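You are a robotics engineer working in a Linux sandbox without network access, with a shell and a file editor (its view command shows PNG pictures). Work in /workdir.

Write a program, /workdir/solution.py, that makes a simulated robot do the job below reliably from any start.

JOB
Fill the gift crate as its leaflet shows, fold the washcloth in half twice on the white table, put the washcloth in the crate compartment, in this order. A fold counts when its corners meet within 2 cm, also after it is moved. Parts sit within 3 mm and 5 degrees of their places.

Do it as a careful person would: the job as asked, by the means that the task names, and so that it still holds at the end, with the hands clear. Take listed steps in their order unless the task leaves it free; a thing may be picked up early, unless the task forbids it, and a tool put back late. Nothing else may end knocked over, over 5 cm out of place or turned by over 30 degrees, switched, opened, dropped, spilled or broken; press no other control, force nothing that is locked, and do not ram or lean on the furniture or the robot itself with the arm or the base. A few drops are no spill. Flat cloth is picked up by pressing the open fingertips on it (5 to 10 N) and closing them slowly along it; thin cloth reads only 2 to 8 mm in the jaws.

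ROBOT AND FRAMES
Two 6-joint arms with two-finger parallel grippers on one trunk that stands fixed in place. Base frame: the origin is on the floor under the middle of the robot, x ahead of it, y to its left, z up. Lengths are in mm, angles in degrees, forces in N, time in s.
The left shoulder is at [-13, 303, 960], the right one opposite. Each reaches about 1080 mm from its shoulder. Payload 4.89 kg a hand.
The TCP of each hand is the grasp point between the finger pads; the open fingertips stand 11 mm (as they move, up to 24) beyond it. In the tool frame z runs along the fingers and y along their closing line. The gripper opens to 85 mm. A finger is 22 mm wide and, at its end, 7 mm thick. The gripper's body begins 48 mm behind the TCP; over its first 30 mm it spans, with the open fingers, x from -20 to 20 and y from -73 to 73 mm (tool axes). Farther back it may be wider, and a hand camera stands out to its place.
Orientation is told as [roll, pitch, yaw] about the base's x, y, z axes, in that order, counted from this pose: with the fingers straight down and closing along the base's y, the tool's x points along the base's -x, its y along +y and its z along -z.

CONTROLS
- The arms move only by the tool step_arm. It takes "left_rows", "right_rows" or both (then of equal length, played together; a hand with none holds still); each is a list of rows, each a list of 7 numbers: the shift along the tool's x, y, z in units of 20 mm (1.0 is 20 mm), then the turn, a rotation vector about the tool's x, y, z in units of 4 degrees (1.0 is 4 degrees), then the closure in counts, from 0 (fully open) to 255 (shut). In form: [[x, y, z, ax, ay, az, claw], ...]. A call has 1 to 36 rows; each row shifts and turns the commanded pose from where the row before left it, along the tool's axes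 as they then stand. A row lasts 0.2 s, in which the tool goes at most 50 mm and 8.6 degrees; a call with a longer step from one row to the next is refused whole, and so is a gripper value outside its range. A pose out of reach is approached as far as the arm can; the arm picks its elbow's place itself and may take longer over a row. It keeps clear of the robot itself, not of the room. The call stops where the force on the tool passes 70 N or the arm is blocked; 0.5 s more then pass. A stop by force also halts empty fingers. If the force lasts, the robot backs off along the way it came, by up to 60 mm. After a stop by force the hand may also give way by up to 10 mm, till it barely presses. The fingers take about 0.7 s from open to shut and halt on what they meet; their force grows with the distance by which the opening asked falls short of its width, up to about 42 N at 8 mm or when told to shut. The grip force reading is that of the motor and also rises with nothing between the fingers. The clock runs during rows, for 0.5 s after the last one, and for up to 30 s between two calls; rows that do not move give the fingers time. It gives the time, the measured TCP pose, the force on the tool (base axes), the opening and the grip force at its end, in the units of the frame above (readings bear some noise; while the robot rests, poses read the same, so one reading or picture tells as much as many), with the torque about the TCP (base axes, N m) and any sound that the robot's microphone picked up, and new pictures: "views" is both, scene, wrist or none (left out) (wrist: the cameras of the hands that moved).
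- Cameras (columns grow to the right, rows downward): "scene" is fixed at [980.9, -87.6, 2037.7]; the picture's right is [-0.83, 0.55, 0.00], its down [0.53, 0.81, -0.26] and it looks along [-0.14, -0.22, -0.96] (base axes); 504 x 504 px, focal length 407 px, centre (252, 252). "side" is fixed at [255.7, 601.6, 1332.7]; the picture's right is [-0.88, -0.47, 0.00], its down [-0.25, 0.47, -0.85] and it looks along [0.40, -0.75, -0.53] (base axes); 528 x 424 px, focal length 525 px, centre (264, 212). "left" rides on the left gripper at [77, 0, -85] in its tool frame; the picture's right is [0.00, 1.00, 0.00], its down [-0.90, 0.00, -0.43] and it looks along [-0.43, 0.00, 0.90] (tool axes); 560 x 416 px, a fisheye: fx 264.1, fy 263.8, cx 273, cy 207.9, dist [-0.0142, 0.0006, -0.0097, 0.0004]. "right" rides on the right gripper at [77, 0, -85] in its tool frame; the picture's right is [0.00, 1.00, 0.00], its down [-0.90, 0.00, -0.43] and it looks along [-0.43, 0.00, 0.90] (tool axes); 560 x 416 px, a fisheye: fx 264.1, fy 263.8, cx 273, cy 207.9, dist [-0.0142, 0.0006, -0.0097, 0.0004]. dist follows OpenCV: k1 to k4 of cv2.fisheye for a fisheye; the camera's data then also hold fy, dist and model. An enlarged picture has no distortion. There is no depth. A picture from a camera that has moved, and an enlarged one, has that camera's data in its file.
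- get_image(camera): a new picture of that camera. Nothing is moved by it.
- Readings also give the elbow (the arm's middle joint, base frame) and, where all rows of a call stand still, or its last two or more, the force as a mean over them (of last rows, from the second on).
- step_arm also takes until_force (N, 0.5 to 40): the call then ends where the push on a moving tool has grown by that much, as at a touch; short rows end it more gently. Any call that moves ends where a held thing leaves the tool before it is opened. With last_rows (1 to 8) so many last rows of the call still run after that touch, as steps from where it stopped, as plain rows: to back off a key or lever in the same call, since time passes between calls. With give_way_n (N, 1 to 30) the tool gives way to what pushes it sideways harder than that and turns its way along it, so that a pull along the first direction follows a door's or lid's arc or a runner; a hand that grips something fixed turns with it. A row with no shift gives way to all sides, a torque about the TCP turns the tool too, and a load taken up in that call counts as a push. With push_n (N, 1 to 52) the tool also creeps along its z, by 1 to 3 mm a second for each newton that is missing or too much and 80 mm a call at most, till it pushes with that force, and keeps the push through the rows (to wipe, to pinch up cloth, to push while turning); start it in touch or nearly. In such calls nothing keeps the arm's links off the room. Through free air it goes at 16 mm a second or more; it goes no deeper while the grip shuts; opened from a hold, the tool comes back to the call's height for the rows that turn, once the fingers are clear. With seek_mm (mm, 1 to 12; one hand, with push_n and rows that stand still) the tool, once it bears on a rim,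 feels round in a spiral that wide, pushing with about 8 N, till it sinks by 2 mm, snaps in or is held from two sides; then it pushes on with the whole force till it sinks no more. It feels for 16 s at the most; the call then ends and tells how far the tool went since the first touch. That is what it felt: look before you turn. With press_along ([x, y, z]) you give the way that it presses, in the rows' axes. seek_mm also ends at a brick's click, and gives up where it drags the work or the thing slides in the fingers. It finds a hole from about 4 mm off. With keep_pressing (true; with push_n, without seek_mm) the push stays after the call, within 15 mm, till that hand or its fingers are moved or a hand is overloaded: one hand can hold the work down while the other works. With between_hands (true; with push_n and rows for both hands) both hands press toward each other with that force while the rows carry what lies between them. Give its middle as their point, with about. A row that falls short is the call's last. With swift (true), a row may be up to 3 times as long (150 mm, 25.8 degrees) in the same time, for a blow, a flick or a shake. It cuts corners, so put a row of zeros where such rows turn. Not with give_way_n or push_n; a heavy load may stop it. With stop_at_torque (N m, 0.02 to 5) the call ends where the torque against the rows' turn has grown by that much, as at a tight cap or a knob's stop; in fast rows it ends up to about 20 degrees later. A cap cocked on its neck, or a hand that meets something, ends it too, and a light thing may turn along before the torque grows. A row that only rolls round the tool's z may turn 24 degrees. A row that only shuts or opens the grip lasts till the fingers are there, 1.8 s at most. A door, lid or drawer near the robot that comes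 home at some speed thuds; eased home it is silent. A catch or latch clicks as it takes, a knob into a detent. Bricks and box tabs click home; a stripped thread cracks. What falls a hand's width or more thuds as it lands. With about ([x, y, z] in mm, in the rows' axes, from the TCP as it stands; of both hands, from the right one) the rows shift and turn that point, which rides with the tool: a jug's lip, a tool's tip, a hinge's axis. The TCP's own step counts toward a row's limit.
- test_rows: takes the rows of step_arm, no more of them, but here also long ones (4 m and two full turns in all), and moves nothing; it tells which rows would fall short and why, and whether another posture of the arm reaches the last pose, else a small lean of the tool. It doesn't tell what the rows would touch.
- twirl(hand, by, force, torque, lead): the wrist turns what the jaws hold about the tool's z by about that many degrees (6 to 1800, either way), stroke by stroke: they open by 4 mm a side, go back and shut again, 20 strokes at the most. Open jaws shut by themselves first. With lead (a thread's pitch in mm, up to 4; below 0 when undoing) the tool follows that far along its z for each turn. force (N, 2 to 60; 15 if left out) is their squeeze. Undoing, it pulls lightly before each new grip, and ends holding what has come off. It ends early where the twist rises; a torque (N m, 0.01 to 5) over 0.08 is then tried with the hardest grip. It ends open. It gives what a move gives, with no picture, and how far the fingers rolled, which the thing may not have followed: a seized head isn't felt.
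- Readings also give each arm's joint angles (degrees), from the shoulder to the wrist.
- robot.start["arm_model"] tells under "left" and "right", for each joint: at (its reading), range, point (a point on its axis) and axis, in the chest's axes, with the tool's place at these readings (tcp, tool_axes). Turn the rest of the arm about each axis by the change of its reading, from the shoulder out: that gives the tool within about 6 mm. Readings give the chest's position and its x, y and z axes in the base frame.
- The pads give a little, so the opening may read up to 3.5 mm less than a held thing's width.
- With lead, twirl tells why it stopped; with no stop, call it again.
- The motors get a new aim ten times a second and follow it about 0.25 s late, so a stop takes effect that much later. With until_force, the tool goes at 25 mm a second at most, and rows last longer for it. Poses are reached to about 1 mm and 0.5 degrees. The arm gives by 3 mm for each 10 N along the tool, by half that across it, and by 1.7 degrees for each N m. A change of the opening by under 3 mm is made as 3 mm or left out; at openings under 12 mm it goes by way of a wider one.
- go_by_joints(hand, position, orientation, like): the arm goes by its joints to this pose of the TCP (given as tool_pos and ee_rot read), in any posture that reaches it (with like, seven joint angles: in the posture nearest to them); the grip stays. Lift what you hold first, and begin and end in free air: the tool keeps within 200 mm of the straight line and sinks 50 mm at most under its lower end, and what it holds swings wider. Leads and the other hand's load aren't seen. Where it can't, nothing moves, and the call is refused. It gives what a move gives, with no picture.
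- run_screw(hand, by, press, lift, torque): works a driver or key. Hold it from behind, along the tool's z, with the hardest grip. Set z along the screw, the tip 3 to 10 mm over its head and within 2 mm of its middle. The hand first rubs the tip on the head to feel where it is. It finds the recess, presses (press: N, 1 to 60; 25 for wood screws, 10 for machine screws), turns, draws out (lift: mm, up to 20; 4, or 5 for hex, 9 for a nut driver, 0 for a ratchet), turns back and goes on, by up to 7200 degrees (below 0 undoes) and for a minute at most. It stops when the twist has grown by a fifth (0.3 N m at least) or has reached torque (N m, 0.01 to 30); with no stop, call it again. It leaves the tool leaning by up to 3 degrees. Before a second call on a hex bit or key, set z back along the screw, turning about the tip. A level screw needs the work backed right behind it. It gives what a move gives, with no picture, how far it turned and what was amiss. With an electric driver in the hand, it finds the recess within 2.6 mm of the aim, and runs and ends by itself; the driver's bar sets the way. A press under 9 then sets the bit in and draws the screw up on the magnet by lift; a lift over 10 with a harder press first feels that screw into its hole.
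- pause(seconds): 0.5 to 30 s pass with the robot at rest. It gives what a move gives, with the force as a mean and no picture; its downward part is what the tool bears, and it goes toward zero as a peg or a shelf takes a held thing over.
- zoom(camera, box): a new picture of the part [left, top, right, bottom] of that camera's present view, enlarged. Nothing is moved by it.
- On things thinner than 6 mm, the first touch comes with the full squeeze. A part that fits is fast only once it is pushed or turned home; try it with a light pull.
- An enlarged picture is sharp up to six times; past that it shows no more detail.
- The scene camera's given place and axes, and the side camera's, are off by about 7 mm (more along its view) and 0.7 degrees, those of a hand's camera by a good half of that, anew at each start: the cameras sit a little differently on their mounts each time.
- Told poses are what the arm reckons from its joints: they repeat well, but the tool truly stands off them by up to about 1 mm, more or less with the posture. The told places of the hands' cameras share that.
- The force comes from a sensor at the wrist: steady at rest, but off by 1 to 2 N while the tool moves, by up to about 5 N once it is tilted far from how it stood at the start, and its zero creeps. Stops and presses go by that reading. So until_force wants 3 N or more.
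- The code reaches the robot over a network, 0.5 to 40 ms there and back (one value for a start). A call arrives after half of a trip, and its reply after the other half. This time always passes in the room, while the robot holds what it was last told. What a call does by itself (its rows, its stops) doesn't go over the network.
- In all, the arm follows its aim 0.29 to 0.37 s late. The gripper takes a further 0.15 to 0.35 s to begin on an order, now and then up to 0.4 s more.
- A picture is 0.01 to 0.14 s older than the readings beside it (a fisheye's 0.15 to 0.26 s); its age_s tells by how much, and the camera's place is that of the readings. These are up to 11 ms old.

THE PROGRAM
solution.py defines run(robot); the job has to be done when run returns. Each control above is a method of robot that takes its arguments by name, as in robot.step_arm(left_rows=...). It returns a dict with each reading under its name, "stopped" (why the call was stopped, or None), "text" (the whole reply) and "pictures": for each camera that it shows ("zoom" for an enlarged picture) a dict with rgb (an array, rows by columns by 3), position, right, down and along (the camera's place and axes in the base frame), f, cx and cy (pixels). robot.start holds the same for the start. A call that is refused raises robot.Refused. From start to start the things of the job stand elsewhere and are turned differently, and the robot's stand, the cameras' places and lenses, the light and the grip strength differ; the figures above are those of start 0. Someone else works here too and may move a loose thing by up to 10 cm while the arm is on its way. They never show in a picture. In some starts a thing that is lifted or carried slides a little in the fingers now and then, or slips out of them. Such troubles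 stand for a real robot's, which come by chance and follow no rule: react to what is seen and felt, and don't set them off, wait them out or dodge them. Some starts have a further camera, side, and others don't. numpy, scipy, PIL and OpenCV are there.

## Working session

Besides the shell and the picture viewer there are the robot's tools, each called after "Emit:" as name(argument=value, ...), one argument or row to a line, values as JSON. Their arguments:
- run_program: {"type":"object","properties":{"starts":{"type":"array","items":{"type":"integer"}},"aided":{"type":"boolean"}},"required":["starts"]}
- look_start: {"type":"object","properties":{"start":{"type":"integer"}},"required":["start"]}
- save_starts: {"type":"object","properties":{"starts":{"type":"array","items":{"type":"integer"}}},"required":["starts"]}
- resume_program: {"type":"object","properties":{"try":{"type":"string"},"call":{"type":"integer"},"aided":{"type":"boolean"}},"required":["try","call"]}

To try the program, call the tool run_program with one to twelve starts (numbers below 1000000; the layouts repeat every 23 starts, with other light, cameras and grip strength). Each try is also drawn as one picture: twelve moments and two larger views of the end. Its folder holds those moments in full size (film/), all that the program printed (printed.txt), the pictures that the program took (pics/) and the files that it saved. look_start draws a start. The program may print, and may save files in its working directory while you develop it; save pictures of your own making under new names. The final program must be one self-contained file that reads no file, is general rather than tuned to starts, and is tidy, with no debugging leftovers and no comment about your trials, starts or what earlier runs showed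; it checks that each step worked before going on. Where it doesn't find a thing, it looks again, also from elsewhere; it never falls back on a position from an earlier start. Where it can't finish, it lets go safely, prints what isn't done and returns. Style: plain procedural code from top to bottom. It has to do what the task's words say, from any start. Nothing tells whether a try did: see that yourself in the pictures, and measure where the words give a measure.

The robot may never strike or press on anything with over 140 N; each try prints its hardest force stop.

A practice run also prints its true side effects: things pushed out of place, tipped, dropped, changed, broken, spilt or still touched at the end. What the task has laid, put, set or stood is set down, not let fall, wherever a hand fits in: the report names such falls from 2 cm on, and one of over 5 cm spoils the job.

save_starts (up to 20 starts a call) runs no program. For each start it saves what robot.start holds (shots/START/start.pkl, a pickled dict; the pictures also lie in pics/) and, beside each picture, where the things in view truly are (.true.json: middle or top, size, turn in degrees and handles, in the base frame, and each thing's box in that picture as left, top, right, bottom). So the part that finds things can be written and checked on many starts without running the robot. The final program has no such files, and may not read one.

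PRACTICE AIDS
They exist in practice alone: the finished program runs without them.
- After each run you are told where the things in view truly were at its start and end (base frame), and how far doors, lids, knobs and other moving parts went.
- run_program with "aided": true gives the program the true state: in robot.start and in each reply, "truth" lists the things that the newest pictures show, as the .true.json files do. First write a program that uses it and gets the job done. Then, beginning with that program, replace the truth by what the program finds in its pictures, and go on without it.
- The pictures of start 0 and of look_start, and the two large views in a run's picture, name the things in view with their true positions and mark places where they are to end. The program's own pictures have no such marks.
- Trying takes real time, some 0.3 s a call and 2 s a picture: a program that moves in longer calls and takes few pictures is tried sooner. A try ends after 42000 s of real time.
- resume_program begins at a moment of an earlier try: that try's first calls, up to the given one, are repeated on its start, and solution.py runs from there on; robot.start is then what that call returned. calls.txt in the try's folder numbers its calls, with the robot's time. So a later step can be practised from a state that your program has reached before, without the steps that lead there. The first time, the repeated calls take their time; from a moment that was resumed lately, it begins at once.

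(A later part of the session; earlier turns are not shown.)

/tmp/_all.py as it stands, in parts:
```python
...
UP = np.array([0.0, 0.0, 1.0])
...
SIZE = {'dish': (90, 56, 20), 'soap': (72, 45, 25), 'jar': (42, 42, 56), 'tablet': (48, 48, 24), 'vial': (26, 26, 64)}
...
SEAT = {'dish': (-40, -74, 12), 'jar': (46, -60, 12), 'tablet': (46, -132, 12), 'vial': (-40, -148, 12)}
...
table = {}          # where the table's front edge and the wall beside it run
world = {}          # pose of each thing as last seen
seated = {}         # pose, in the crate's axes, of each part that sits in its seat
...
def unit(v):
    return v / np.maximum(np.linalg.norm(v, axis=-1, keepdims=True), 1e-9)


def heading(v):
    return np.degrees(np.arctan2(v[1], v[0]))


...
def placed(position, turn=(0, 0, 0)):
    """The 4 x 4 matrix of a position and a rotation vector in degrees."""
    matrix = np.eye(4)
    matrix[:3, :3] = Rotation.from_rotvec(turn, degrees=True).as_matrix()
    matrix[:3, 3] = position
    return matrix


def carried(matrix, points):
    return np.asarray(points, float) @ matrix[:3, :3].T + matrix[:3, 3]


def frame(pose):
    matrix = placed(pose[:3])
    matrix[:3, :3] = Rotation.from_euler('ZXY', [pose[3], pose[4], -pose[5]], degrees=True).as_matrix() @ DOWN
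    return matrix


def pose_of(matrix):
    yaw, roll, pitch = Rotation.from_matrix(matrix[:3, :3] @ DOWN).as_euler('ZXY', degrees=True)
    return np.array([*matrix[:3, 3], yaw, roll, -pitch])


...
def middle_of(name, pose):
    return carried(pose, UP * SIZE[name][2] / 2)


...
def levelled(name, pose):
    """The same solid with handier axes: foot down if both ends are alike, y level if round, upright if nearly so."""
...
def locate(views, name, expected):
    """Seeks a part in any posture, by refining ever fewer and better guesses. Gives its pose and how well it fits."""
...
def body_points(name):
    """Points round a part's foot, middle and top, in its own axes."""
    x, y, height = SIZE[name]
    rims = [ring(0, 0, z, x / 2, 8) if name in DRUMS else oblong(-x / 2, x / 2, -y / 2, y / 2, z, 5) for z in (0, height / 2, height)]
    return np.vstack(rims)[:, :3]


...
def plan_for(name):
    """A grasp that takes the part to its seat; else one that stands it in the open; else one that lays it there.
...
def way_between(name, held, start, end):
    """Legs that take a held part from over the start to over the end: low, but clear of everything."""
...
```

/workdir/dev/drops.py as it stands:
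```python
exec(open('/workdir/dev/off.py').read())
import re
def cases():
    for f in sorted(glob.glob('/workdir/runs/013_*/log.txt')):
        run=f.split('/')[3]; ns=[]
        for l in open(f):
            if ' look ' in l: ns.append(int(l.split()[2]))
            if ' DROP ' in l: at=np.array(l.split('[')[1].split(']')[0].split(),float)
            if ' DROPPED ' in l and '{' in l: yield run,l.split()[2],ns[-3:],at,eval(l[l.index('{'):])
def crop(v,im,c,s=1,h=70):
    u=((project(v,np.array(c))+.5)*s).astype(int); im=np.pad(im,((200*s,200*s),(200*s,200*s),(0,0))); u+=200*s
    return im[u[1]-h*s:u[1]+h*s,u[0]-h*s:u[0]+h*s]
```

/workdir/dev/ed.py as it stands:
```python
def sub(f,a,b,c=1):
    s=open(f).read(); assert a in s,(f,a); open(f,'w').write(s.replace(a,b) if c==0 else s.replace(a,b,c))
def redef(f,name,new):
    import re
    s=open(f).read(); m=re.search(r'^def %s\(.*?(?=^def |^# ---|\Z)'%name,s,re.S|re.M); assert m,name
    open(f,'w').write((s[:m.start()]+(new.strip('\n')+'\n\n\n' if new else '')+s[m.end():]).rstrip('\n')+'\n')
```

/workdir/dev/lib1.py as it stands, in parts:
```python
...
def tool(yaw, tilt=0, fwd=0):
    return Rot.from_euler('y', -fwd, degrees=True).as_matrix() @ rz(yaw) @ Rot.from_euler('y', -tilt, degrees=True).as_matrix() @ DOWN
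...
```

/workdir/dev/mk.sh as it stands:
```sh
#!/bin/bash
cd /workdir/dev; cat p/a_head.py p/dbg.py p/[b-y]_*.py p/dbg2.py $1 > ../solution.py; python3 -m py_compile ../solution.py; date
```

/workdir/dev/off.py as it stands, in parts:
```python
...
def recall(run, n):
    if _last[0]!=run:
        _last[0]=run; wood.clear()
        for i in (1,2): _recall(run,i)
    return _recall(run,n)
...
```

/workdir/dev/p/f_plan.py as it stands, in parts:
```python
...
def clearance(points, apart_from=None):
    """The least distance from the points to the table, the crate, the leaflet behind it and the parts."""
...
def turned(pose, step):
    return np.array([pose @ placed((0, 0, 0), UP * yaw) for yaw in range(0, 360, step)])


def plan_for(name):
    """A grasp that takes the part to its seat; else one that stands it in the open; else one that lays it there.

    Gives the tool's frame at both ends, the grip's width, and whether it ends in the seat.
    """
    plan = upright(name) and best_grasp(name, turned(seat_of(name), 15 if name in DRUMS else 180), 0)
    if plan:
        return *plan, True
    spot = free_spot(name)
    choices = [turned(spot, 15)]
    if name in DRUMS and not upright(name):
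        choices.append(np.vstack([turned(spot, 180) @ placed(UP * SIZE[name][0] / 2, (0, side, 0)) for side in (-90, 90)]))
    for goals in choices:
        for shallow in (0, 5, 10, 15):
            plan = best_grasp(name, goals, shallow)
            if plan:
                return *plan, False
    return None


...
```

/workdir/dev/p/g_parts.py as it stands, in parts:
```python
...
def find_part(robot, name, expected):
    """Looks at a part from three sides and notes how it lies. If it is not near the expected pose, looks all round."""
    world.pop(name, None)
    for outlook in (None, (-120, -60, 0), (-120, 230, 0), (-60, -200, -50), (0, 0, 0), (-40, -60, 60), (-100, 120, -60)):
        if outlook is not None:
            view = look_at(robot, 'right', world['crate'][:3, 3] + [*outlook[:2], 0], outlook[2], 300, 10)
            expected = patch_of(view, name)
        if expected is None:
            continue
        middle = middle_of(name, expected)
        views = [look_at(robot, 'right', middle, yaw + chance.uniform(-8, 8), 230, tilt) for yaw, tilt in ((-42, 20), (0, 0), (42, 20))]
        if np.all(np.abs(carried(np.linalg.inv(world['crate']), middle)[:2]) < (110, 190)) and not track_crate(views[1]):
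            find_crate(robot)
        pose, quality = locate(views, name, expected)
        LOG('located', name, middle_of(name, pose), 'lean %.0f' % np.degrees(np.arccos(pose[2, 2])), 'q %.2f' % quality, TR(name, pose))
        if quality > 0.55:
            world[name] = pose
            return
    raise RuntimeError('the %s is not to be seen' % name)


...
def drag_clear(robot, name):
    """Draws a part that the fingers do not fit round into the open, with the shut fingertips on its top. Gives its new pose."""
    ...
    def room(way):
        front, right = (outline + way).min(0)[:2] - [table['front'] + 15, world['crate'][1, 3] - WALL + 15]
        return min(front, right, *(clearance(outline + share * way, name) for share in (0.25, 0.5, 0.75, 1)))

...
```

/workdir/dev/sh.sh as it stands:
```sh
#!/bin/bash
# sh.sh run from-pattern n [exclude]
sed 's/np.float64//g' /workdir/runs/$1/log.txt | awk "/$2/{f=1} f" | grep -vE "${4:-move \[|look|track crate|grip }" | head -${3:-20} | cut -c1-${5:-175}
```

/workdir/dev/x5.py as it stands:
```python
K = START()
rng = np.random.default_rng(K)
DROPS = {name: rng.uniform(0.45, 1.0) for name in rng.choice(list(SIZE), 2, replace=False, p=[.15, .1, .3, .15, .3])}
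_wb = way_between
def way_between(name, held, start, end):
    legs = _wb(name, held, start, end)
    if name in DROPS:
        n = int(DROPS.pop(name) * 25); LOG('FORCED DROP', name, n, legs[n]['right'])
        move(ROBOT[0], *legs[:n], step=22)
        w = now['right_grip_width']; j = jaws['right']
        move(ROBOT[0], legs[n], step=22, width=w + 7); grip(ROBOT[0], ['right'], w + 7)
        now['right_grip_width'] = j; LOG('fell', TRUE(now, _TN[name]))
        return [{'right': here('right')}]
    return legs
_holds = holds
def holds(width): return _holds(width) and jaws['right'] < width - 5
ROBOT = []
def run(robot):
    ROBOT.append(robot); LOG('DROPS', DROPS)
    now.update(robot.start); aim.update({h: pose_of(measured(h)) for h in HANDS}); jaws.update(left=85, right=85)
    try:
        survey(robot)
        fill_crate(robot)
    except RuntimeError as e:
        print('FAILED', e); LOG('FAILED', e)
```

```bash
cd /workdir/dev; sed -i 's/if quality > 0.55:\n            world\[name\] = pose//' p/g_parts.py; python3 - <<'E'
from ed import *
sub('p/g_parts.py',"        if quality > 0.55:\n            world[name] = pose","        if quality > 0.6:\n            world[name] = pose")
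E
cat > /tmp/t.py <<'E'
exec(open('/workdir/dev/drops.py').read())
import time
cv2.setNumThreads(1)
def go_over(*a,**k): return False
def move(*a,**k): return False
def here(h): return np.zeros(6)
def one(c):
    run,name,ns,at,t=c
    views=[recall(run,n) for n in ns]; table['front']=world['crate'][0,3]-255
    pose,q=locate(views,name,placed(at[:3]))
    order=list(SIZE); 
    for o in order[order.index(name):]: world.pop(o,None); seated.pop(o,None)
    seated['dish']=placed(SEAT['dish'],(0,0,90))
    world[name]=pose; out=f"{run[9:]} {name} q {q:.2f} {carried(np.linalg.inv(world['crate']),middle_of(name,pose)).round()} ax {heading(pose[:,2]):.0f}: "
    t0=time.time()
    for i in range(5):
        pl=plan_for(name)
        if pl is None:
            p0=world[name]; p=drag_clear(None,name); world[name]=p; out+=f" DRAG{(p-p0)[:2,3].round()}"; continue
        out+=f" {pose_of(pl[0])[3:].round().astype(int)}>{pose_of(pl[1])[3:].round().astype(int)}"
        if pl[3]: break
        held=np.linalg.inv(pl[0])@world[name]
        w=way_between(name,held,pose_of(pl[0]),pose_of(pl[1])); out+=f"h{max(carried(frame(l['right'])@held,body_points(name))[:,2].min() for l in w)-740:.0f}"
        world[name]=levelled(name,pl[1]@held)
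    return out+' %.0fs'%(time.time()-t0)
from multiprocessing import Pool
with Pool(2) as p: R=p.map(one,[c for c in cases() if 60<c[4]['tilt'] and c[4]['tilt']<100 or (c[1]=='jar' and c[4]['tilt']>100)],1)
for r in sorted(R,key=lambda r:r.split()[1]): print(r)
E
time OMP_NUM_THREADS=1 python3 /tmp/t.py
```

```text
26 jar q 0.82 [-173.  -66.   26.] ax 171:  [-9  0 45]>[  0   0 -45]h30 [ 0  0 45]>[  0   0 -45]h30 [0 0 0]>[-3  0  0] 1s
27 jar q 0.78 [ -41. -152.   39.] ax 1:  DRAG[25.  0.] [  1 -15 -14]>[  0   0 -15]h63 [0 0 0]>[0 0 0]h30 [0 0 0]>[0 0 0]h30 [0 0 0]>[0 0 0]h30 3s
28 jar q 0.75 [ 58. -53.  39.] ax 18:  [18  0 28]>[ 0  0 15]h64 [0 0 0]>[0 0 0]h30 [0 0 0]>[0 0 0]h30 [0 0 0]>[0 0 0]h30 [0 0 0]>[0 0 0]h30 2s
29 jar q 0.81 [ 58. -93.  40.] ax -60:  [-59  15   2]>[0 0 0]h63 [0 0 0]>[0 0 0]h30 [0 0 0]>[0 0 0]h30 [0 0 0]>[0 0 0]h30 [0 0 0]>[0 0 0]h30 2s
30 jar q 0.77 [   6. -119.   41.] ax 81:  DRAG[ 12. -22.] [81  0 -1]>[0 0 0]h63 [0 0 0]>[0 0 0]h30 [0 0 0]>[0 0 0]h30 [0 0 0]>[0 0 0]h30 3s
33 jar q 0.75 [-32.  40.  26.] ax 81:  [ 81   0 -44]>[ 0  0 45]h52 [1 0 0]>[1 0 0] 0s
34 jar q 0.77 [ 38. -92.  39.] ax 2:  [2 0 2]>[0 0 0]h63 [0 0 0]>[0 0 0]h30 [0 0 0]>[0 0 0]h30 [0 0 0]>[0 0 0]h30 [0 0 0]>[0 0 0]h30 2s
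26 soap q 0.89 [-135.  -16.   22.] ax -1:  DRAG[-50.   0.] [ -1   0 -45]>[ 0  0 45]h30 [90  0  0]>[87  0  0] 1s
28 tablet q 0.82 [ 13. -62.  42.] ax -175:  [ 5  0 29]>[105   0 -60]h81 [-1  0 15]>[ 1  0 15] 0s
32 tablet q 0.84 [ 21. -91.  43.] ax -158:  [22  0 13]>[ 0  0 15]h78 [ 0  0 45]>[  0   0 -45]h30 [ 0  0 15]>[-1  0 15] 1s
33 tablet q 0.82 [-81. -61.  44.] ax 1:  [1 0 5]>[0 0 0]h60 [  0   0 -45]>[ 0  0 45]h30 [0 0 0]>[-30   0   0] 1s
25 vial q 0.75 [ -49. -159.   41.] ax -91:  [ 89   0 -19]>[0 0 0]h64 [ 0  0 30]>[ 60   0 -60]h30 [ 0  0 15]>[-90   0  15] 1s
26 vial q 0.73 [ -57. -160.   32.] ax -2:  [ -2 -15   0]>[0 0 0]h63 [0 0 0]>[0 0 0]h48 [0 0 0]>[0 0 0]h48 [0 0 0]>[0 0 0]h48 [0 0 0]>[0 0 0]h48 3s
27 vial q 0.76 [-165. -115.   11.] ax -161:  [19  0 -1]>[0 0 0]h30 [ 0  0 30]>[ 60   0 -60]h30 [ 0  0 15]>[-90   0  15] 1s
29 vial q 0.66 [ -12. -154.   33.] ax -5:  [ -4 -15  -4]>[0 0 0]h63 [0 0 0]>[0 0 0]h45 [0 0 0]>[0 0 0]h45 [0 0 0]>[0 0 0]h45 [0 0 0]>[0 0 0]h45 3s
31 vial q 0.71 [-156.  -51.   12.] ax -173:  [ 7  0 28]>[ 60   0 -60]h30 [2 0 0]>[-75   0   0] 1s
32 vial q 0.69 [  -7. -144.   32.] ax 3:  DRAG[-22. -12.] [  4 -15  11]>[ 0  0 15]h63 [0 0 0]>[0 0 0]h45 [0 0 0]>[0 0 0]h45 [0 0 0]>[0 0 0]h45 3s
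33 vial q 0.71 [ -48. -153.   32.] ax 1:  DRAG[-120.    0.] [-176   15   39]>[ 60   0 -60]h41 [2 0 0]>[-74   0   0] 3s
real	1m52.681s
user	3m40.039s
sys	0m0.477s
```

```bash
cd /workdir/dev; python3 - <<'E'
from ed import *
sub('p/f_plan.py',"""        choices.append(np.vstack([turned(spot, 180) @ placed(UP * SIZE[name][0] / 2, (0, side, 0)) for side in (-90, 90)]))
""","""        lying = turned(placed(UP * SIZE[name][0] / 2, (0, -90, 0)), 180)
        choices.append(np.vstack([spot @ placed((0, 0, 0), UP * yaw) @ lying for yaw in (0, -25, 25, -50, 50)]))
""")
sub('p/f_plan.py',"else one that lays it there.","else one that lays it there, top first.")
sub('p/g_parts.py',"""        return min(front, right, *(clearance(outline + share * way, name) for share in (0.25, 0.5, 0.75, 1)))""",
"""        return min(front, right, clearance(np.vstack([outline + gone * unit(way) for gone in np.arange(10, np.linalg.norm(way) + 1, 5)]), name))""")
E
sed -i 's/ else one that lays it there, top first\./ else one that lays it there./' p/f_plan.py
sed -i "s/if 60<c\[4\]\['tilt'\] and c\[4\]\['tilt'\]<100 or (c\[1\]=='jar' and c\[4\]\['tilt'\]>100)/if 60<c[4]['tilt'] and c[1] in 'jar vial'/" /tmp/t.py; OMP_NUM_THREADS=1 python3 /tmp/t.py; ./mk.sh x5.py
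```

```text
26 jar q 0.82 [-173.  -66.   26.] ax 171:  [-9  0 45]>[  0   0 -45]h30 [ 0  0 45]>[  0   0 -45]h30 [0 0 0]>[-3  0  0] 1s
27 jar q 0.78 [ -41. -152.   39.] ax 1:  DRAG[25.  0.] [  1 -15 -14]>[130   0 -15]h63 [-50   0  45]>[  0   0 -45]h30 [5 0 0]>[0 0 0] 3s
28 jar q 0.75 [ 58. -53.  38.] ax 19:  [19  0 28]>[130   0  15]h64 [-50   0  45]>[ 45   0 -45]h30 [ 2  0 15]>[ 1  0 15] 1s
29 jar q 0.81 [ 58. -93.  40.] ax -60:  [121 -15  -2]>[0 0 0]h63 [ 0  0 45]>[  0   0 -45]h30 [0 0 0]>[-1  0  0] 1s
30 jar q 0.78 [   6. -119.   42.] ax 81:  DRAG[ 12. -22.] [-99   0   1]>[0 0 0]h63 [ 0  0 45]>[  0   0 -45]h30 [0 0 0]>[2 0 0] 2s
33 jar q 0.73 [-32.  40.  26.] ax 81:  [ 81   0 -44]>[ 0  0 45]h52 [-5  0  0]>[1 0 0] 0s
34 jar q 0.76 [ 38. -92.  39.] ax 3:  [3 0 2]>[130   0   0]h63 [-50   0  45]>[  0   0 -45]h30 [-6  0  0]>[1 0 0] 1s
25 vial q 0.75 [ -49. -159.   41.] ax -91:  [ 89   0 -19]>[0 0 0]h64 [ 0  0 30]>[ 60   0 -60]h30 [ 0  0 15]>[-90   0  15] 1s
26 vial q 0.73 [ -57. -160.   32.] ax -2:  [ -2 -15   0]>[130   0   0]h63 [-50   0  30]>[ 60   0 -60]h30 [  7   0 -15]>[ 87   0 -15] 1s
27 vial q 0.76 [-165. -115.   12.] ax -161:  [19  0 -2]>[0 0 0]h30 [ 0  0 30]>[ 60   0 -60]h30 [ 0  0 15]>[-90   0  15] 1s
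29 vial q 0.69 [ -12. -154.   33.] ax -5:  [ -4 -15  -5]>[130   0   0]h63 [-50   0  30]>[ 60   0 -60]h30 [ -4   0 -15]>[ 89   0 -15] 1s
31 vial q 0.69 [-156.  -51.   11.] ax -173:  [ 7  0 29]>[ 60   0 -60]h30 [-2  0  0]>[-75   0   0] 1s
32 vial q 0.68 [  -7. -143.   33.] ax 3:  DRAG[-25.   0.] DRAG[-22. -12.] [  5 -15  10]>[130   0  15]h63 [-50   0  30]>[ 60   0 -60]h30 [  2   0 -15]>[ 89   0 -15] 4s
33 vial q 0.68 [ -49. -153.   32.] ax 2:  DRAG[43. 25.] [ 2  0 -6]>[130   0   0]h63 [-50   0  30]>[ 60   0 -60]h30 [7 0 0]>[-74   0   0] 4s
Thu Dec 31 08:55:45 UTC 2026/tmp/_all.py:746: RuntimeWarning: invalid value encountered in arcsin
  lean, roll = np.degrees(np.arccos(min(1, -tool[2, 2]))), np.degrees(np.arcsin(abs(tool[2, 1])))
/tmp/_all.py:746: RuntimeWarning: invalid value encountered in arccos
  lean, roll = np.degrees(np.arccos(min(1, -tool[2, 2]))), np.degrees(np.arcsin(abs(tool[2, 1])))
```

```bash
cd /workdir/dev; python3 - <<'E'
from ed import *
sub('p/f_plan.py',"""        lean, roll = np.degrees(np.arccos(min(1, -tool[2, 2]))), np.degrees(np.arcsin(abs(tool[2, 1])))
        return room - 0.05 * lean - 0.002 * max(0, lean - 30) ** 2 - 0.15 * roll - 0.05 * width if room > least else -np.inf""",
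"""        if room <= least:
            return -np.inf
        lean = np.degrees(np.arcsin(np.hypot(*tool[:2, 2])))
        return room - 0.05 * lean - 0.002 * max(0, lean - 30) ** 2 - 9 * abs(tool[2, 1]) - 0.05 * width""")
E
./mk.sh x5.py
```

```text
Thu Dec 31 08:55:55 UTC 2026
```

Emit:
run_program(
  starts=[69,70,71,72,73,74,75,76,77,78,79,80],
  aided=true,
)

```text
start 69: the program ran to its end; ended at 616 s after 308 calls; force stops 0; side effects: none; picture: runs/018_start69/film.png
truly, at the start (base frame, mm): bamboo soap dish middle [684.0, -186.0, 750.0], turned 104.0 degrees; honey soap middle [850.0, -732.0, 752.0], turned -32.0 degrees; bath salts jar middle [703.0, -341.0, 768.0], turned 4.0 degrees; pink bath tablet middle [731.0, -722.0, 752.0], turned -116.0 degrees; bath oil vial middle [708.0, -474.0, 772.0], turned 135.0 degrees; washcloth middle [859.0, -31.0, 758.0], its own corners [[918.0, 10.0, 743.0], [956.0, -85.0, 743.0], [727.0, -36.0, 743.0], [871.0, 104.0, 743.0]], 36% lying open; white table top [980.0, -272.0, 740.0], turned -90.0 degrees; crate compartment top [875.0, -388.0, 746.0], turned -90.0 degrees
truly, at the end (base frame, mm): bamboo soap dish middle [835.0, -542.0, 762.0], turned 90.0 degrees; honey soap middle [835.0, -542.0, 778.0], turned 91.0 degrees; bath salts jar middle [921.0, -526.0, 780.0], turned -169.0 degrees; pink bath tablet middle [921.0, -599.0, 764.0], turned -32.0 degrees; bath oil vial middle [836.0, -614.0, 784.0], turned 64.0 degrees; washcloth middle [859.0, -31.0, 758.0], its own corners [[918.0, 10.0, 743.0], [956.0, -85.0, 743.0], [727.0, -36.0, 743.0], [871.0, 104.0, 743.0]], 36% lying open; white table top [980.0, -272.0, 740.0], turned -90.0 degrees; crate compartment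 top [875.0, -388.0, 746.0], turned -90.0 degrees; gift crate middle [875.0, -467.0, 757.0], turned -90.0 degrees; batch card middle [790.0, 390.0, 890.0], turned -87.0 degrees
solution.py:924: RuntimeWarning: invalid value encountered in arccos
  LOG('located', name, middle_of(name, pose), 'lean %.0f' % np.degrees(np.arccos(pose[2, 2])), 'q %.2f' % quality, TR(name, pose))

start 70: the program ran to its end; ended at 367 s after 181 calls; force stops 0; side effects: none; picture: runs/018_start70/film.png
truly, at the start (base frame, mm): bamboo soap dish middle [736.0, -215.0, 750.0], turned -86.0 degrees; honey soap middle [703.0, -386.0, 752.0], turned -83.0 degrees; bath salts jar middle [862.0, -731.0, 768.0], turned 65.0 degrees; pink bath tablet middle [744.0, -728.0, 752.0], turned 180.0 degrees; bath oil vial middle [688.0, -492.0, 772.0], turned 118.0 degrees; washcloth middle [779.0, 17.0, 756.0], its own corners [[854.0, 31.0, 745.0], [850.0, -79.0, 743.0], [650.0, 73.0, 743.0], [846.0, 132.0, 744.0]], 39% lying open; white table top [980.0, -272.0, 740.0], turned -90.0 degrees; crate compartment top [875.0, -388.0, 746.0], turned -90.0 degrees; batch card middle [790.0, 390.0, 890.0], turned -87.0 degrees
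truly, at the end (base frame, mm): bamboo soap dish middle [828.0, -387.0, 756.0], turned -93.0 degrees; honey soap middle [703.0, -386.0, 752.0], turned -83.0 degrees; bath salts jar middle [862.0, -731.0, 768.0], turned 65.0 degrees; pink bath tablet middle [744.0, -728.0, 752.0], turned 180.0 degrees; bath oil vial middle [688.0, -492.0, 772.0], turned 118.0 degrees; washcloth middle [779.0, 17.0, 756.0], its own corners [[854.0, 31.0, 745.0], [850.0, -79.0, 743.0], [650.0, 73.0, 743.0], [846.0, 132.0, 744.0]], 39% lying open; white table top [980.0, -272.0, 740.0], turned -90.0 degrees; crate compartment top [875.0, -388.0, 746.0], turned -90.0 degrees; gift crate middle [875.0, -467.0, 757.0], turned -90.0 degrees; gift set leaflet middle [1152.0, -361.0, 873.0], turned -84.0 degrees; batch card middle [790.0, 390.0, 890.0], turned -87.0 degrees
FAILED the dish does not go into its place

start 71: the program ran to its end; ended at 1152 s after 515 calls; force stops 0; side effects: none; picture: runs/018_start71/film.png
truly, at the start (base frame, mm): bamboo soap dish middle [779.0, -6.0, 750.0], turned 65.0 degrees; honey soap middle [695.0, -178.0, 752.0], turned -125.0 degrees; bath salts jar middle [666.0, -364.0, 768.0], turned 46.0 degrees; pink bath tablet middle [660.0, -441.0, 752.0], turned -105.0 degrees; bath oil vial middle [741.0, -455.0, 772.0], turned 100.0 degrees; washcloth middle [834.0, 189.0, 758.0], its own corners [[918.0, 191.0, 750.0], [907.0, 99.0, 743.0], [715.0, 240.0, 743.0], [897.0, 303.0, 744.0]], 35% lying open; white table top [980.0, -72.0, 740.0], turned -90.0 degrees; crate compartment top [875.0, -188.0, 746.0], turned -90.0 degrees; gift crate middle [875.0, -267.0, 757.0], turned -90.0 degrees
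truly, at the end (base frame, mm): bamboo soap dish middle [838.0, -339.0, 762.0], turned -89.0 degrees; honey soap middle [839.0, -338.0, 778.0], turned 91.0 degrees; bath salts jar middle [923.0, -324.0, 780.0], turned 34.0 degrees; pink bath tablet middle [924.0, -396.0, 764.0], turned -74.0 degrees; bath oil vial middle [797.0, -321.0, 772.0], turned 0.0 degrees; washcloth middle [834.0, 189.0, 758.0], its own corners [[918.0, 191.0, 750.0], [907.0, 99.0, 743.0], [715.0, 240.0, 743.0], [897.0, 303.0, 744.0]], 35% lying open; white table top [980.0, -72.0, 740.0], turned -90.0 degrees; crate compartment top [875.0, -186.0, 746.0], turned -89.0 degrees; gift crate middle [876.0, -265.0, 757.0], turned -89.0 degrees; gift set leaflet middle [1103.0, -200.0, 873.0], turned -93.0 degrees
solution.py:924: RuntimeWarning: invalid value encountered in arccos
  LOG('located', name, middle_of(name, pose), 'lean %.0f' % np.degrees(np.arccos(pose[2, 2])), 'q %.2f' % quality, TR(name, pose))
FAILED the vial does not go into its place

start 72: the program ran to its end; ended at 353 s after 184 calls; force stops 0; side effects: none; picture: runs/018_start72/film.png
truly, at the start (base frame, mm): bamboo soap dish middle [696.0, -9.0, 750.0], turned -51.0 degrees; honey soap middle [706.0, -205.0, 752.0], turned 1.0 degrees; bath salts jar middle [701.0, -285.0, 768.0], turned -41.0 degrees; pink bath tablet middle [784.0, -518.0, 752.0], turned -50.0 degrees; bath oil vial middle [723.0, -437.0, 772.0], turned 60.0 degrees; washcloth middle [840.0, 161.0, 756.0], its own corners [[928.0, 139.0, 743.0], [894.0, 48.0, 743.0], [711.0, 232.0, 743.0], [927.0, 267.0, 743.0]], 43% lying open; white table top [980.0, -72.0, 740.0], turned -90.0 degrees; crate compartment top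 [875.0, -188.0, 746.0], turned -90.0 degrees
truly, at the end (base frame, mm): bamboo soap dish middle [716.0, -133.0, 750.0], turned -97.0 degrees; honey soap middle [650.0, -115.0, 752.0], turned -17.0 degrees; bath salts jar middle [701.0, -285.0, 768.0], turned -41.0 degrees; pink bath tablet middle [784.0, -518.0, 752.0], turned -50.0 degrees; bath oil vial middle [723.0, -437.0, 772.0], turned 60.0 degrees; washcloth middle [840.0, 161.0, 756.0], its own corners [[928.0, 139.0, 743.0], [894.0, 48.0, 743.0], [711.0, 232.0, 743.0], [927.0, 267.0, 743.0]], 43% lying open; white table top [980.0, -72.0, 740.0], turned -90.0 degrees; crate compartment top [876.0, -187.0, 746.0], turned -90.0 degrees; gift crate middle [876.0, -267.0, 757.0], turned -90.0 degrees
solution.py:924: RuntimeWarning: invalid value encountered in arccos
  LOG('located', name, middle_of(name, pose), 'lean %.0f' % np.degrees(np.arccos(pose[2, 2])), 'q %.2f' % quality, TR(name, pose))
FAILED the dish does not go into its place

start 73: the program ran to its end; ended at 588 s after 289 calls; force stops 0; side effects: none; picture: runs/018_start73/film.png
truly, at the start (base frame, mm): bamboo soap dish middle [666.0, 27.0, 750.0], turned 88.0 degrees; honey soap middle [707.0, -218.0, 752.0], turned 119.0 degrees; bath salts jar middle [694.0, -532.0, 768.0], turned -173.0 degrees; pink bath tablet middle [710.0, -447.0, 752.0], turned -163.0 degrees; bath oil vial middle [657.0, -352.0, 772.0], turned -169.0 degrees; washcloth middle [802.0, 160.0, 758.0], its own corners [[859.0, 180.0, 743.0], [884.0, 75.0, 743.0], [663.0, 187.0, 744.0], [857.0, 279.0, 744.0]], 40% lying open; white table top [980.0, -72.0, 740.0], turned -90.0 degrees; crate compartment top [875.0, -188.0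, 746.0], turned -90.0 degrees; gift crate middle [875.0, -267.0, 757.0], turned -90.0 degrees
truly, at the end (base frame, mm): bamboo soap dish middle [898.0, -349.0, 762.0], turned -79.0 degrees; honey soap middle [898.0, -349.0, 778.0], turned 101.0 degrees; bath salts jar middle [980.0, -319.0, 780.0], turned -99.0 degrees; pink bath tablet middle [994.0, -390.0, 764.0], turned -174.0 degrees; bath oil vial middle [914.0, -423.0, 784.0], turned -164.0 degrees; washcloth middle [802.0, 160.0, 758.0], its own corners [[859.0, 180.0, 743.0], [884.0, 75.0, 743.0], [663.0, 187.0, 744.0], [857.0, 279.0, 744.0]], 40% lying open; white table top [980.0, -72.0, 740.0], turned -90.0 degrees; crate compartment top [909.0, -191.0, 746.0], turned -79.0 degrees; gift crate middle [924.0, -269.0, 757.0], turned -79.0 degrees; gift set leaflet middle [1163.0, -158.0, 873.0], turned -96.0 degrees

start 74: the program ran to its end; ended at 716 s after 352 calls; force stops 0; side effects: none; picture: runs/018_start74/film.png
truly, at the start (base frame, mm): bamboo soap dish middle [764.0, -178.0, 750.0], turned -118.0 degrees; honey soap middle [771.0, -320.0, 752.0], turned -83.0 degrees; bath salts jar middle [773.0, -431.0, 768.0], turned 150.0 degrees; pink bath tablet middle [834.0, -576.0, 752.0], turned -141.0 degrees; bath oil vial middle [705.0, -284.0, 772.0], turned 5.0 degrees; washcloth middle [844.0, 84.0, 757.0], its own corners [[926.0, 100.0, 743.0], [926.0, -1.0, 743.0], [718.0, 132.0, 743.0], [895.0, 195.0, 744.0]], 36% lying open; white table top [1030.0, -122.0, 740.0], turned -90.0 degrees; crate compartment top [925.0, -238.0, 746.0], turned -90.0 degrees; gift crate middle [925.0, -317.0, 757.0], turned -90.0 degrees
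truly, at the end (base frame, mm): bamboo soap dish middle [891.0, -392.0, 762.0], turned 92.0 degrees; honey soap middle [892.0, -391.0, 778.0], turned -89.0 degrees; bath salts jar middle [976.0, -378.0, 780.0], turned 138.0 degrees; pink bath tablet middle [979.0, -449.0, 764.0], turned -140.0 degrees; bath oil vial middle [893.0, -466.0, 784.0], turned -87.0 degrees; washcloth middle [844.0, 84.0, 757.0], its own corners [[926.0, 100.0, 743.0], [926.0, -1.0, 743.0], [718.0, 132.0, 743.0], [895.0, 195.0, 744.0]], 36% lying open; white table top [1030.0, -122.0, 740.0], turned -90.0 degrees; crate compartment top [927.0, -238.0, 746.0], turned -89.0 degrees; gift crate middle [929.0, -318.0, 757.0], turned -89.0 degrees; gift set leaflet middle [1189.0, -287.0, 873.0], turned -86.0 degrees
solution.py:924: RuntimeWarning: invalid value encountered in arccos
  LOG('located', name, middle_of(name, pose), 'lean %.0f' % np.degrees(np.arccos(pose[2, 2])), 'q %.2f' % quality, TR(name, pose))

start 75: the program ran to its end; ended at 434 s after 222 calls; force stops 0; side effects: none; picture: runs/018_start75/film.png
truly, at the start (base frame, mm): bamboo soap dish middle [680.0, -5.0, 750.0], turned 1.0 degrees; honey soap middle [712.0, -303.0, 752.0], turned 154.0 degrees; bath salts jar middle [856.0, -491.0, 768.0], turned -9.0 degrees; pink bath tablet middle [734.0, -497.0, 752.0], turned 13.0 degrees; bath oil vial middle [655.0, -426.0, 772.0], turned 33.0 degrees; washcloth middle [884.0, 158.0, 760.0], its own corners [[962.0, 188.0, 743.0], [973.0, 87.0, 743.0], [755.0, 180.0, 743.0], [905.0, 290.0, 743.0]], 35% lying open; white table top [980.0, -72.0, 740.0], turned -90.0 degrees; crate compartment top [875.0, -188.0, 746.0], turned -90.0 degrees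; gift crate middle [875.0, -267.0, 757.0], turned -90.0 degrees
truly, at the end (base frame, mm): bamboo soap dish middle [839.0, -340.0, 762.0], turned -90.0 degrees; honey soap middle [839.0, -341.0, 778.0], turned 91.0 degrees; bath salts jar middle [924.0, -326.0, 780.0], turned 48.0 degrees; pink bath tablet middle [925.0, -399.0, 764.0], turned 97.0 degrees; bath oil vial middle [838.0, -414.0, 784.0], turned -36.0 degrees; washcloth middle [884.0, 158.0, 760.0], its own corners [[962.0, 188.0, 743.0], [973.0, 87.0, 743.0], [755.0, 180.0, 743.0], [905.0, 290.0, 743.0]], 35% lying open; white table top [980.0, -72.0, 740.0], turned -90.0 degrees; crate compartment top [877.0, -187.0, 746.0], turned -90.0 degrees; gift crate middle [878.0, -267.0, 757.0], turned -90.0 degrees; gift set leaflet middle [1091.0, -113.0, 873.0], turned -90.0 degrees
solution.py:924: RuntimeWarning: invalid value encountered in arccos
  LOG('located', name, middle_of(name, pose), 'lean %.0f' % np.degrees(np.arccos(pose[2, 2])), 'q %.2f' % quality, TR(name, pose))

start 76: the program ran to its end; ended at 509 s after 264 calls; force stops 0; side effects: none; picture: runs/018_start76/film.png
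truly, at the start (base frame, mm): bamboo soap dish middle [710.0, -274.0, 750.0], turned -67.0 degrees; honey soap middle [707.0, -393.0, 752.0], turned 112.0 degrees; bath salts jar middle [705.0, -115.0, 768.0], turned 9.0 degrees; pink bath tablet middle [909.0, -632.0, 752.0], turned -88.0 degrees; bath oil vial middle [679.0, -479.0, 772.0], turned -107.0 degrees; washcloth middle [850.0, 43.0, 757.0], its own corners [[935.0, 75.0, 744.0], [955.0, -14.0, 743.0], [706.0, 34.0, 743.0], [869.0, 176.0, 744.0]], 42% lying open; white table top [980.0, -172.0, 740.0], turned -90.0 degrees; crate compartment top [875.0, -288.0, 746.0], turned -90.0 degrees; gift crate middle [875.0, -367.0, 757.0], turned -90.0 degrees
truly, at the end (base frame, mm): bamboo soap dish middle [837.0, -442.0, 762.0], turned -89.0 degrees; honey soap middle [837.0, -442.0, 778.0], turned 91.0 degrees; bath salts jar middle [924.0, -427.0, 780.0], turned 8.0 degrees; pink bath tablet middle [925.0, -499.0, 764.0], turned -19.0 degrees; bath oil vial middle [838.0, -516.0, 784.0], turned 67.0 degrees; washcloth middle [850.0, 43.0, 757.0], its own corners [[935.0, 75.0, 744.0], [955.0, -14.0, 743.0], [706.0, 34.0, 743.0], [869.0, 176.0, 744.0]], 42% lying open; white table top [980.0, -172.0, 740.0], turned -90.0 degrees; crate compartment top [876.0, -289.0, 746.0], turned -89.0 degrees; gift crate middle [877.0, -368.0, 757.0], turned -89.0 degrees; gift set leaflet middle [1148.0, -398.0, 873.0], turned -93.0 degrees

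start 77: the program ran to its end; ended at 886 s after 414 calls; force stops 0; side effects: none; picture: runs/018_start77/film.png
truly, at the start (base frame, mm): bamboo soap dish middle [696.0, -109.0, 750.0], turned 131.0 degrees; honey soap middle [775.0, -635.0, 752.0], turned -77.0 degrees; bath salts jar middle [702.0, -294.0, 768.0], turned -76.0 degrees; pink bath tablet middle [715.0, -498.0, 752.0], turned -92.0 degrees; bath oil vial middle [730.0, -439.0, 772.0], turned -80.0 degrees; washcloth middle [835.0, 79.0, 757.0], its own corners [[912.0, 131.0, 746.0], [951.0, 40.0, 743.0], [694.0, 50.0, 743.0], [818.0, 208.0, 744.0]], 39% lying open; white table top [980.0, -172.0, 740.0], turned -90.0 degrees; crate compartment top [875.0, -288.0, 746.0], turned -90.0 degrees; gift crate middle [875.0, -367.0, 757.0], turned -90.0 degrees
truly, at the end (base frame, mm): bamboo soap dish middle [845.0, -440.0, 762.0], turned -89.0 degrees; honey soap middle [846.0, -440.0, 778.0], turned -89.0 degrees; bath salts jar middle [930.0, -424.0, 780.0], turned -77.0 degrees; pink bath tablet middle [931.0, -496.0, 764.0], turned 120.0 degrees; bath oil vial middle [844.0, -514.0, 784.0], turned -133.0 degrees; washcloth middle [835.0, 79.0, 757.0], its own corners [[912.0, 131.0, 746.0], [951.0, 40.0, 743.0], [694.0, 50.0, 743.0], [818.0, 208.0, 744.0]], 39% lying open; white table top [980.0, -172.0, 740.0], turned -90.0 degrees; crate compartment top [881.0, -286.0, 746.0], turned -89.0 degrees; gift crate middle [883.0, -365.0, 757.0], turned -89.0 degrees; gift set leaflet middle [1148.0, -397.0, 873.0], turned -85.0 degrees
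solution.py:924: RuntimeWarning: invalid value encountered in arccos
  LOG('located', name, middle_of(name, pose), 'lean %.0f' % np.degrees(np.arccos(pose[2, 2])), 'q %.2f' % quality, TR(name, pose))

start 78: the program ran to its end; ended at 616 s after 305 calls; force stops 0; side effects: none; picture: runs/018_start78/film.png
truly, at the start (base frame, mm): bamboo soap dish middle [702.0, 44.0, 750.0], turned -117.0 degrees; honey soap middle [708.0, -312.0, 752.0], turned -123.0 degrees; bath salts jar middle [814.0, -505.0, 768.0], turned -148.0 degrees; pink bath tablet middle [689.0, -520.0, 752.0], turned 158.0 degrees; bath oil vial middle [721.0, -440.0, 772.0], turned 78.0 degrees; washcloth middle [865.0, 165.0, 758.0], its own corners [[941.0, 203.0, 743.0], [966.0, 128.0, 751.0], [731.0, 161.0, 744.0], [889.0, 283.0, 744.0]], 35% lying open; white table top [980.0, -72.0, 740.0], turned -90.0 degrees; crate compartment top [875.0, -188.0, 746.0], turned -90.0 degrees
truly, at the end (base frame, mm): bamboo soap dish middle [837.0, -344.0, 762.0], turned 91.0 degrees; honey soap middle [837.0, -343.0, 778.0], turned 91.0 degrees; bath salts jar middle [921.0, -329.0, 780.0], turned -94.0 degrees; pink bath tablet middle [923.0, -401.0, 764.0], turned 159.0 degrees; bath oil vial middle [837.0, -417.0, 784.0], turned 81.0 degrees; washcloth middle [865.0, 165.0, 758.0], its own corners [[941.0, 203.0, 743.0], [966.0, 128.0, 751.0], [731.0, 161.0, 744.0], [889.0, 283.0, 744.0]], 35% lying open; white table top [980.0, -72.0, 740.0], turned -90.0 degrees; crate compartment top [874.0, -189.0, 746.0], turned -89.0 degrees; gift crate middle [875.0, -269.0, 757.0], turned -89.0 degrees; gift set leaflet middle [1170.0, -187.0, 873.0], turned -83.0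 degrees

start 79: the program ran to its end; ended at 986 s after 443 calls; force stops 0; side effects: none; picture: runs/018_start79/film.png
truly, at the start (base frame, mm): bamboo soap dish middle [747.0, -119.0, 750.0], turned 70.0 degrees; honey soap middle [697.0, -323.0, 752.0], turned -118.0 degrees; bath salts jar middle [713.0, -663.0, 768.0], turned 114.0 degrees; pink bath tablet middle [681.0, -581.0, 752.0], turned -63.0 degrees; bath oil vial middle [711.0, -514.0, 772.0], turned -73.0 degrees; washcloth middle [888.0, 36.0, 758.0], its own corners [[974.0, 62.0, 747.0], [992.0, -8.0, 754.0], [752.0, 21.0, 744.0], [916.0, 152.0, 744.0]], 36% lying open; white table top [980.0, -172.0, 740.0], turned -90.0 degrees; crate compartment top [875.0, -288.0, 746.0], turned -90.0 degrees
truly, at the end (base frame, mm): bamboo soap dish middle [840.0, -412.0, 762.0], turned -91.0 degrees; honey soap middle [840.0, -413.0, 778.0], turned 89.0 degrees; bath salts jar middle [931.0, -429.0, 787.0], turned 122.0 degrees; pink bath tablet middle [681.0, -581.0, 752.0], turned -63.0 degrees; bath oil vial middle [711.0, -514.0, 772.0], turned -73.0 degrees; washcloth middle [888.0, 36.0, 758.0], its own corners [[974.0, 62.0, 747.0], [992.0, -8.0, 754.0], [752.0, 21.0, 744.0], [916.0, 152.0, 744.0]], 36% lying open; white table top [980.0, -172.0, 740.0], turned -90.0 degrees; crate compartment top [883.0, -259.0, 746.0], turned -91.0 degrees; gift crate middle [882.0, -338.0, 757.0], turned -91.0 degrees; gift set leaflet middle [1150.0, -219.0, 873.0], turned -76.0 degrees
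FAILED the jar does not go into its place

start 80: the program ran to its end; ended at 447 s after 236 calls; force stops 0; side effects: none; picture: runs/018_start80/film.png
truly, at the start (base frame, mm): bamboo soap dish middle [712.0, -161.0, 750.0], turned 60.0 degrees; honey soap middle [726.0, -348.0, 752.0], turned 85.0 degrees; bath salts jar middle [710.0, -457.0, 768.0], turned 15.0 degrees; pink bath tablet middle [644.0, -447.0, 752.0], turned 179.0 degrees; bath oil vial middle [720.0, -634.0, 772.0], turned 53.0 degrees; washcloth middle [864.0, 34.0, 757.0], its own corners [[938.0, 84.0, 743.0], [978.0, -5.0, 743.0], [736.0, 22.0, 743.0], [834.0, 168.0, 743.0]], 37% lying open; white table top [980.0, -172.0, 740.0], turned -90.0 degrees; crate compartment top [875.0, -288.0, 746.0], turned -90.0 degrees
truly, at the end (base frame, mm): bamboo soap dish middle [832.0, -441.0, 762.0], turned -90.0 degrees; honey soap middle [831.0, -441.0, 778.0], turned 90.0 degrees; bath salts jar middle [919.0, -428.0, 780.0], turned 22.0 degrees; pink bath tablet middle [919.0, -500.0, 764.0], turned -157.0 degrees; bath oil vial middle [832.0, -515.0, 784.0], turned 73.0 degrees; washcloth middle [864.0, 34.0, 757.0], its own corners [[938.0, 84.0, 743.0], [978.0, -5.0, 743.0], [736.0, 22.0, 743.0], [834.0, 168.0, 743.0]], 37% lying open; white table top [980.0, -172.0, 740.0], turned -90.0 degrees; crate compartment top [873.0, -288.0, 746.0], turned -90.0 degrees; gift crate middle [873.0, -368.0, 757.0], turned -90.0 degrees; gift set leaflet middle [1163.0, -195.0, 873.0], turned -81.0 degrees
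```

```bash
cd /workdir/dev; for k in 70 72; do echo == $k; ./sh.sh 018_start$k "DROPS" 26 "move \[|look|track crate|grip |spot |crate |front|calibrated"; done
```

```text
== 70
0.0 DROPS {np.str_('jar'): 0.6272041294352882, np.str_('vial'): 0.9808731760170346}
20.4 PLAN dish (array([ 816.6, -280.9,  768.7,    6.7,    0. ,   -0. ]), array([ 834.4, -540. ,  780.7,  -89.8,    0. ,   -0. ]), 56, True)
25.3 close dish [ 804.5 -267.3  740. ] -173.6 q 0.01 ERR [ 68.5 -52.3   0. ] -87.6 tilt 0
38.1 located dish [ 734.8 -214.   750. ] lean 0 q 0.84 ERR [-1.2  1.   0. ] -0.2 tilt 0
38.1 PLAN dish (array([ 734.8, -214. ,  768.7,  -86.2,    0. ,   -0. ]), array([ 835. , -539.4,  780.7,  -89.9,    0. ,   -0. ]), 56, True)
56.5 close dish [ 735.5 -214.2  740. ] 93.8 q 1.00 ERR [-0.5  0.8  0. ] -0.2 tilt 0
81.3 located dish [ 808.4 -385.1  768.1] lean 33 q 0.75 ERR [-0.6  0.9 -0.9] 0.3 tilt 31
81.3 PLAN dish None
81.3 DRAG dish [ 0. 25.  0.] [ 808.4 -385.1  801.     0.     0.     0. ]
114.4 located dish [ 809.2 -376.7  755.9] lean 0 q 0.81 ERR [-0.8  1.3 -0.1] 0.2 tilt 0
114.4 PLAN dish None
114.4 DRAG dish [ 21.7 -12.5   0. ] [ 809.2 -376.7  786.9    0.     0.     0. ]
147.9 located dish [ 827.1 -387.   755.4] lean 0 q 0.92 ERR [-0.9  1.  -0.6] -0.2 tilt 0
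147.9 PLAN dish (array([ 827.4, -381.8,  779.9,   86.8,    0. ,  -15. ]), array([ 709.8, -265.7,  774.5,   -0. ,    0. ,  -15. ]), 56, False)
164.3 close dish [ 826.5 -386.7  745.4] 86.7 q 0.91 ERR [-1.5  1.3 -0.6] -0.3 tilt 0
183.6 located dish [ 827.2 -387.1  755.3] lean 0 q 0.92 ERR [-0.8  0.9 -0.7] -0.3 tilt 0
183.6 PLAN dish (array([ 827.5, -381.9,  779.8,   86.7,    0. ,  -15. ]), array([ 709.6, -266. ,  774.5,   -0. ,    0. ,  -15. ]), 56, False)
199.9 close dish [ 826.6 -386.5  745.3] 86.7 q 0.90 ERR [-1.4  1.5 -0.7] -0.3 tilt 0
218.8 located dish [ 826.8 -387.1  755.7] lean 0 q 0.93 ERR [-1.2  0.9 -0.3] -0.3 tilt 0
218.8 PLAN dish (array([ 827.1, -381.9,  780.2,   86.7,    0. ,  -15. ]), array([ 709.5, -265.8,  774.5,   -0. ,    0. ,  -15. ]), 56, False)
235.3 close dish [ 826.7 -386.5  745.7] 86.8 q 0.89 ERR [-1.3  1.5 -0.3] -0.2 tilt 0
258.5 located dish [ 827.5 -386.1  755.4] lean 0 q 0.92 ERR [-0.5  0.9 -0.6] 0.2 tilt 0
258.5 PLAN dish (array([ 827.7, -380.9,  779.9,   87.2,    0. ,  -15. ]), array([ 709.8, -265.9,  774.5,   -0. ,    0. ,  -15. ]), 56, False)
274.5 close dish [ 826.9 -385.8  745.4] 87.3 q 0.87 ERR [-1.1  1.2 -0.6] 0.3 tilt 0
293.6 located dish [ 827.5 -386.1  755.5] lean 0 q 0.92 ERR [-0.5  0.9 -0.5] 0.3 tilt 0
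293.6 PLAN dish (array([ 827.7, -381.8,  776.3,   87.3,    0. ,  -15. ]), array([ 834.9, -544.3,  782.9,  -89.8,    0. ,  -15. ]), 56, True)
== 72
0.0 DROPS {np.str_('vial'): 0.577296540563344, np.str_('dish'): 0.5128295495274244}
18.7 PLAN dish (array([695. ,  -9.6, 768.7, -51.1,   0. ,  -0. ]), array([ 834.8, -341.7,  780.7,  -89.7,    0. ,   -0. ]), 56, True)
23.9 close dish [696.9  -9.5 740. ] 129.6 q 1.00 ERR [ 0.9 -0.5  0. ] 0.6 tilt 0
30.6 FORCED DROP dish 12 [ 765.8 -175.4  816.7  -70.1    0.1    0. ]
36.7 fell {'name': 'bamboo soap dish', 'centre': [748.0, -136.0, 763.0], 'size': [90.0, 56.0, 20.0], 'yaw': -90.0, 'tilt': 34, 'foot_top_z': [739.0, 787.0]}
47.8 located dish [ 747.3 -136.8  763.2] lean 33 q 0.89 ERR [-0.7 -0.8  0.2] -0.0 tilt 34
47.8 PLAN dish None
47.8 DRAG dish [-21.7  12.5   0. ] [ 747.3 -136.8  796.     0.     0.     0. ]
79.3 located dish [ 739.6 -133.6  750. ] lean 0 q 0.86 ERR [ 0.6 -0.6  0. ] -0.0 tilt 0
79.3 PLAN dish None
79.3 DRAG dish [-25.   0.   0.] [ 739.6 -133.6  781.     0.     0.     0. ]
111.4 located dish [ 716.4 -133.5  750. ] lean 0 q 0.86 ERR [ 0.4 -0.5  0. ] 0.1 tilt 0
111.4 PLAN dish (array([ 716.4, -133.5,  768.7,   83.1,    0. ,   -0. ]), array([ 835.8, -341.4,  780.7,  -89.9,    0. ,   -0. ]), 56, True)
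128.0 close dish [ 716.  -133.1  740. ] 83.4 q 0.99 ERR [-0.  -0.1  0. ] 0.4 tilt 0
144.8 located dish [ 716.3 -133.3  750. ] lean 0 q 0.84 ERR [ 0.3 -0.3  0. ] 0.1 tilt 0
144.8 PLAN dish (array([ 716.3, -133.3,  768.7,   83.1,    0. ,   -0. ]), array([ 835.8, -341.4,  780.7,  -89.9,    0. ,   -0. ]), 56, True)
162.2 close dish [ 716. -133.  740.] 83.2 q 0.99 ERR [-0. -0.  0.] 0.2 tilt 0
179.8 located dish [ 716.3 -133.5  750. ] lean 0 q 0.87 ERR [ 0.3 -0.5  0. ] 0.0 tilt 0
179.8 PLAN dish (array([ 716.3, -133.5,  768.7,   83. ,    0. ,   -0. ]), array([ 835.8, -341.4,  780.7,  -89.9,    0. ,   -0. ]), 56, True)
196.0 close dish [ 716. -133.  740.] 83.3 q 1.00 ERR [-0. -0.  0.] 0.3 tilt 0
213.5 located dish [ 716.2 -133.4  750. ] lean 0 q 0.85 ERR [ 0.2 -0.4  0. ] 0.0 tilt 0
213.5 PLAN dish (array([ 716.2, -133.4,  768.7,   83. ,    0. ,   -0. ]), array([ 835.8, -341.4,  780.7,  -89.9,    0. ,   -0. ]), 56, True)
230.3 close dish [ 715.7 -133.1  740. ] 83.3 q 0.96 ERR [-0.3 -0.1  0. ] 0.3 tilt 0
247.6 located dish [ 716.2 -133.4  750. ] lean 0 q 0.86 ERR [ 0.2 -0.4  0. ] 0.2 tilt 0
247.6 PLAN dish (array([ 716.2, -133.4,  768.7,   83.2,    0. ,   -0. ]), array([ 835.8, -341.4,  780.7,  -89.9,    0. ,   -0. ]), 56, True)
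264.4 close dish [ 716. -133.  740.] 83.2 q 0.99 ERR [-0.  0.  0.] 0.2 tilt 0
```

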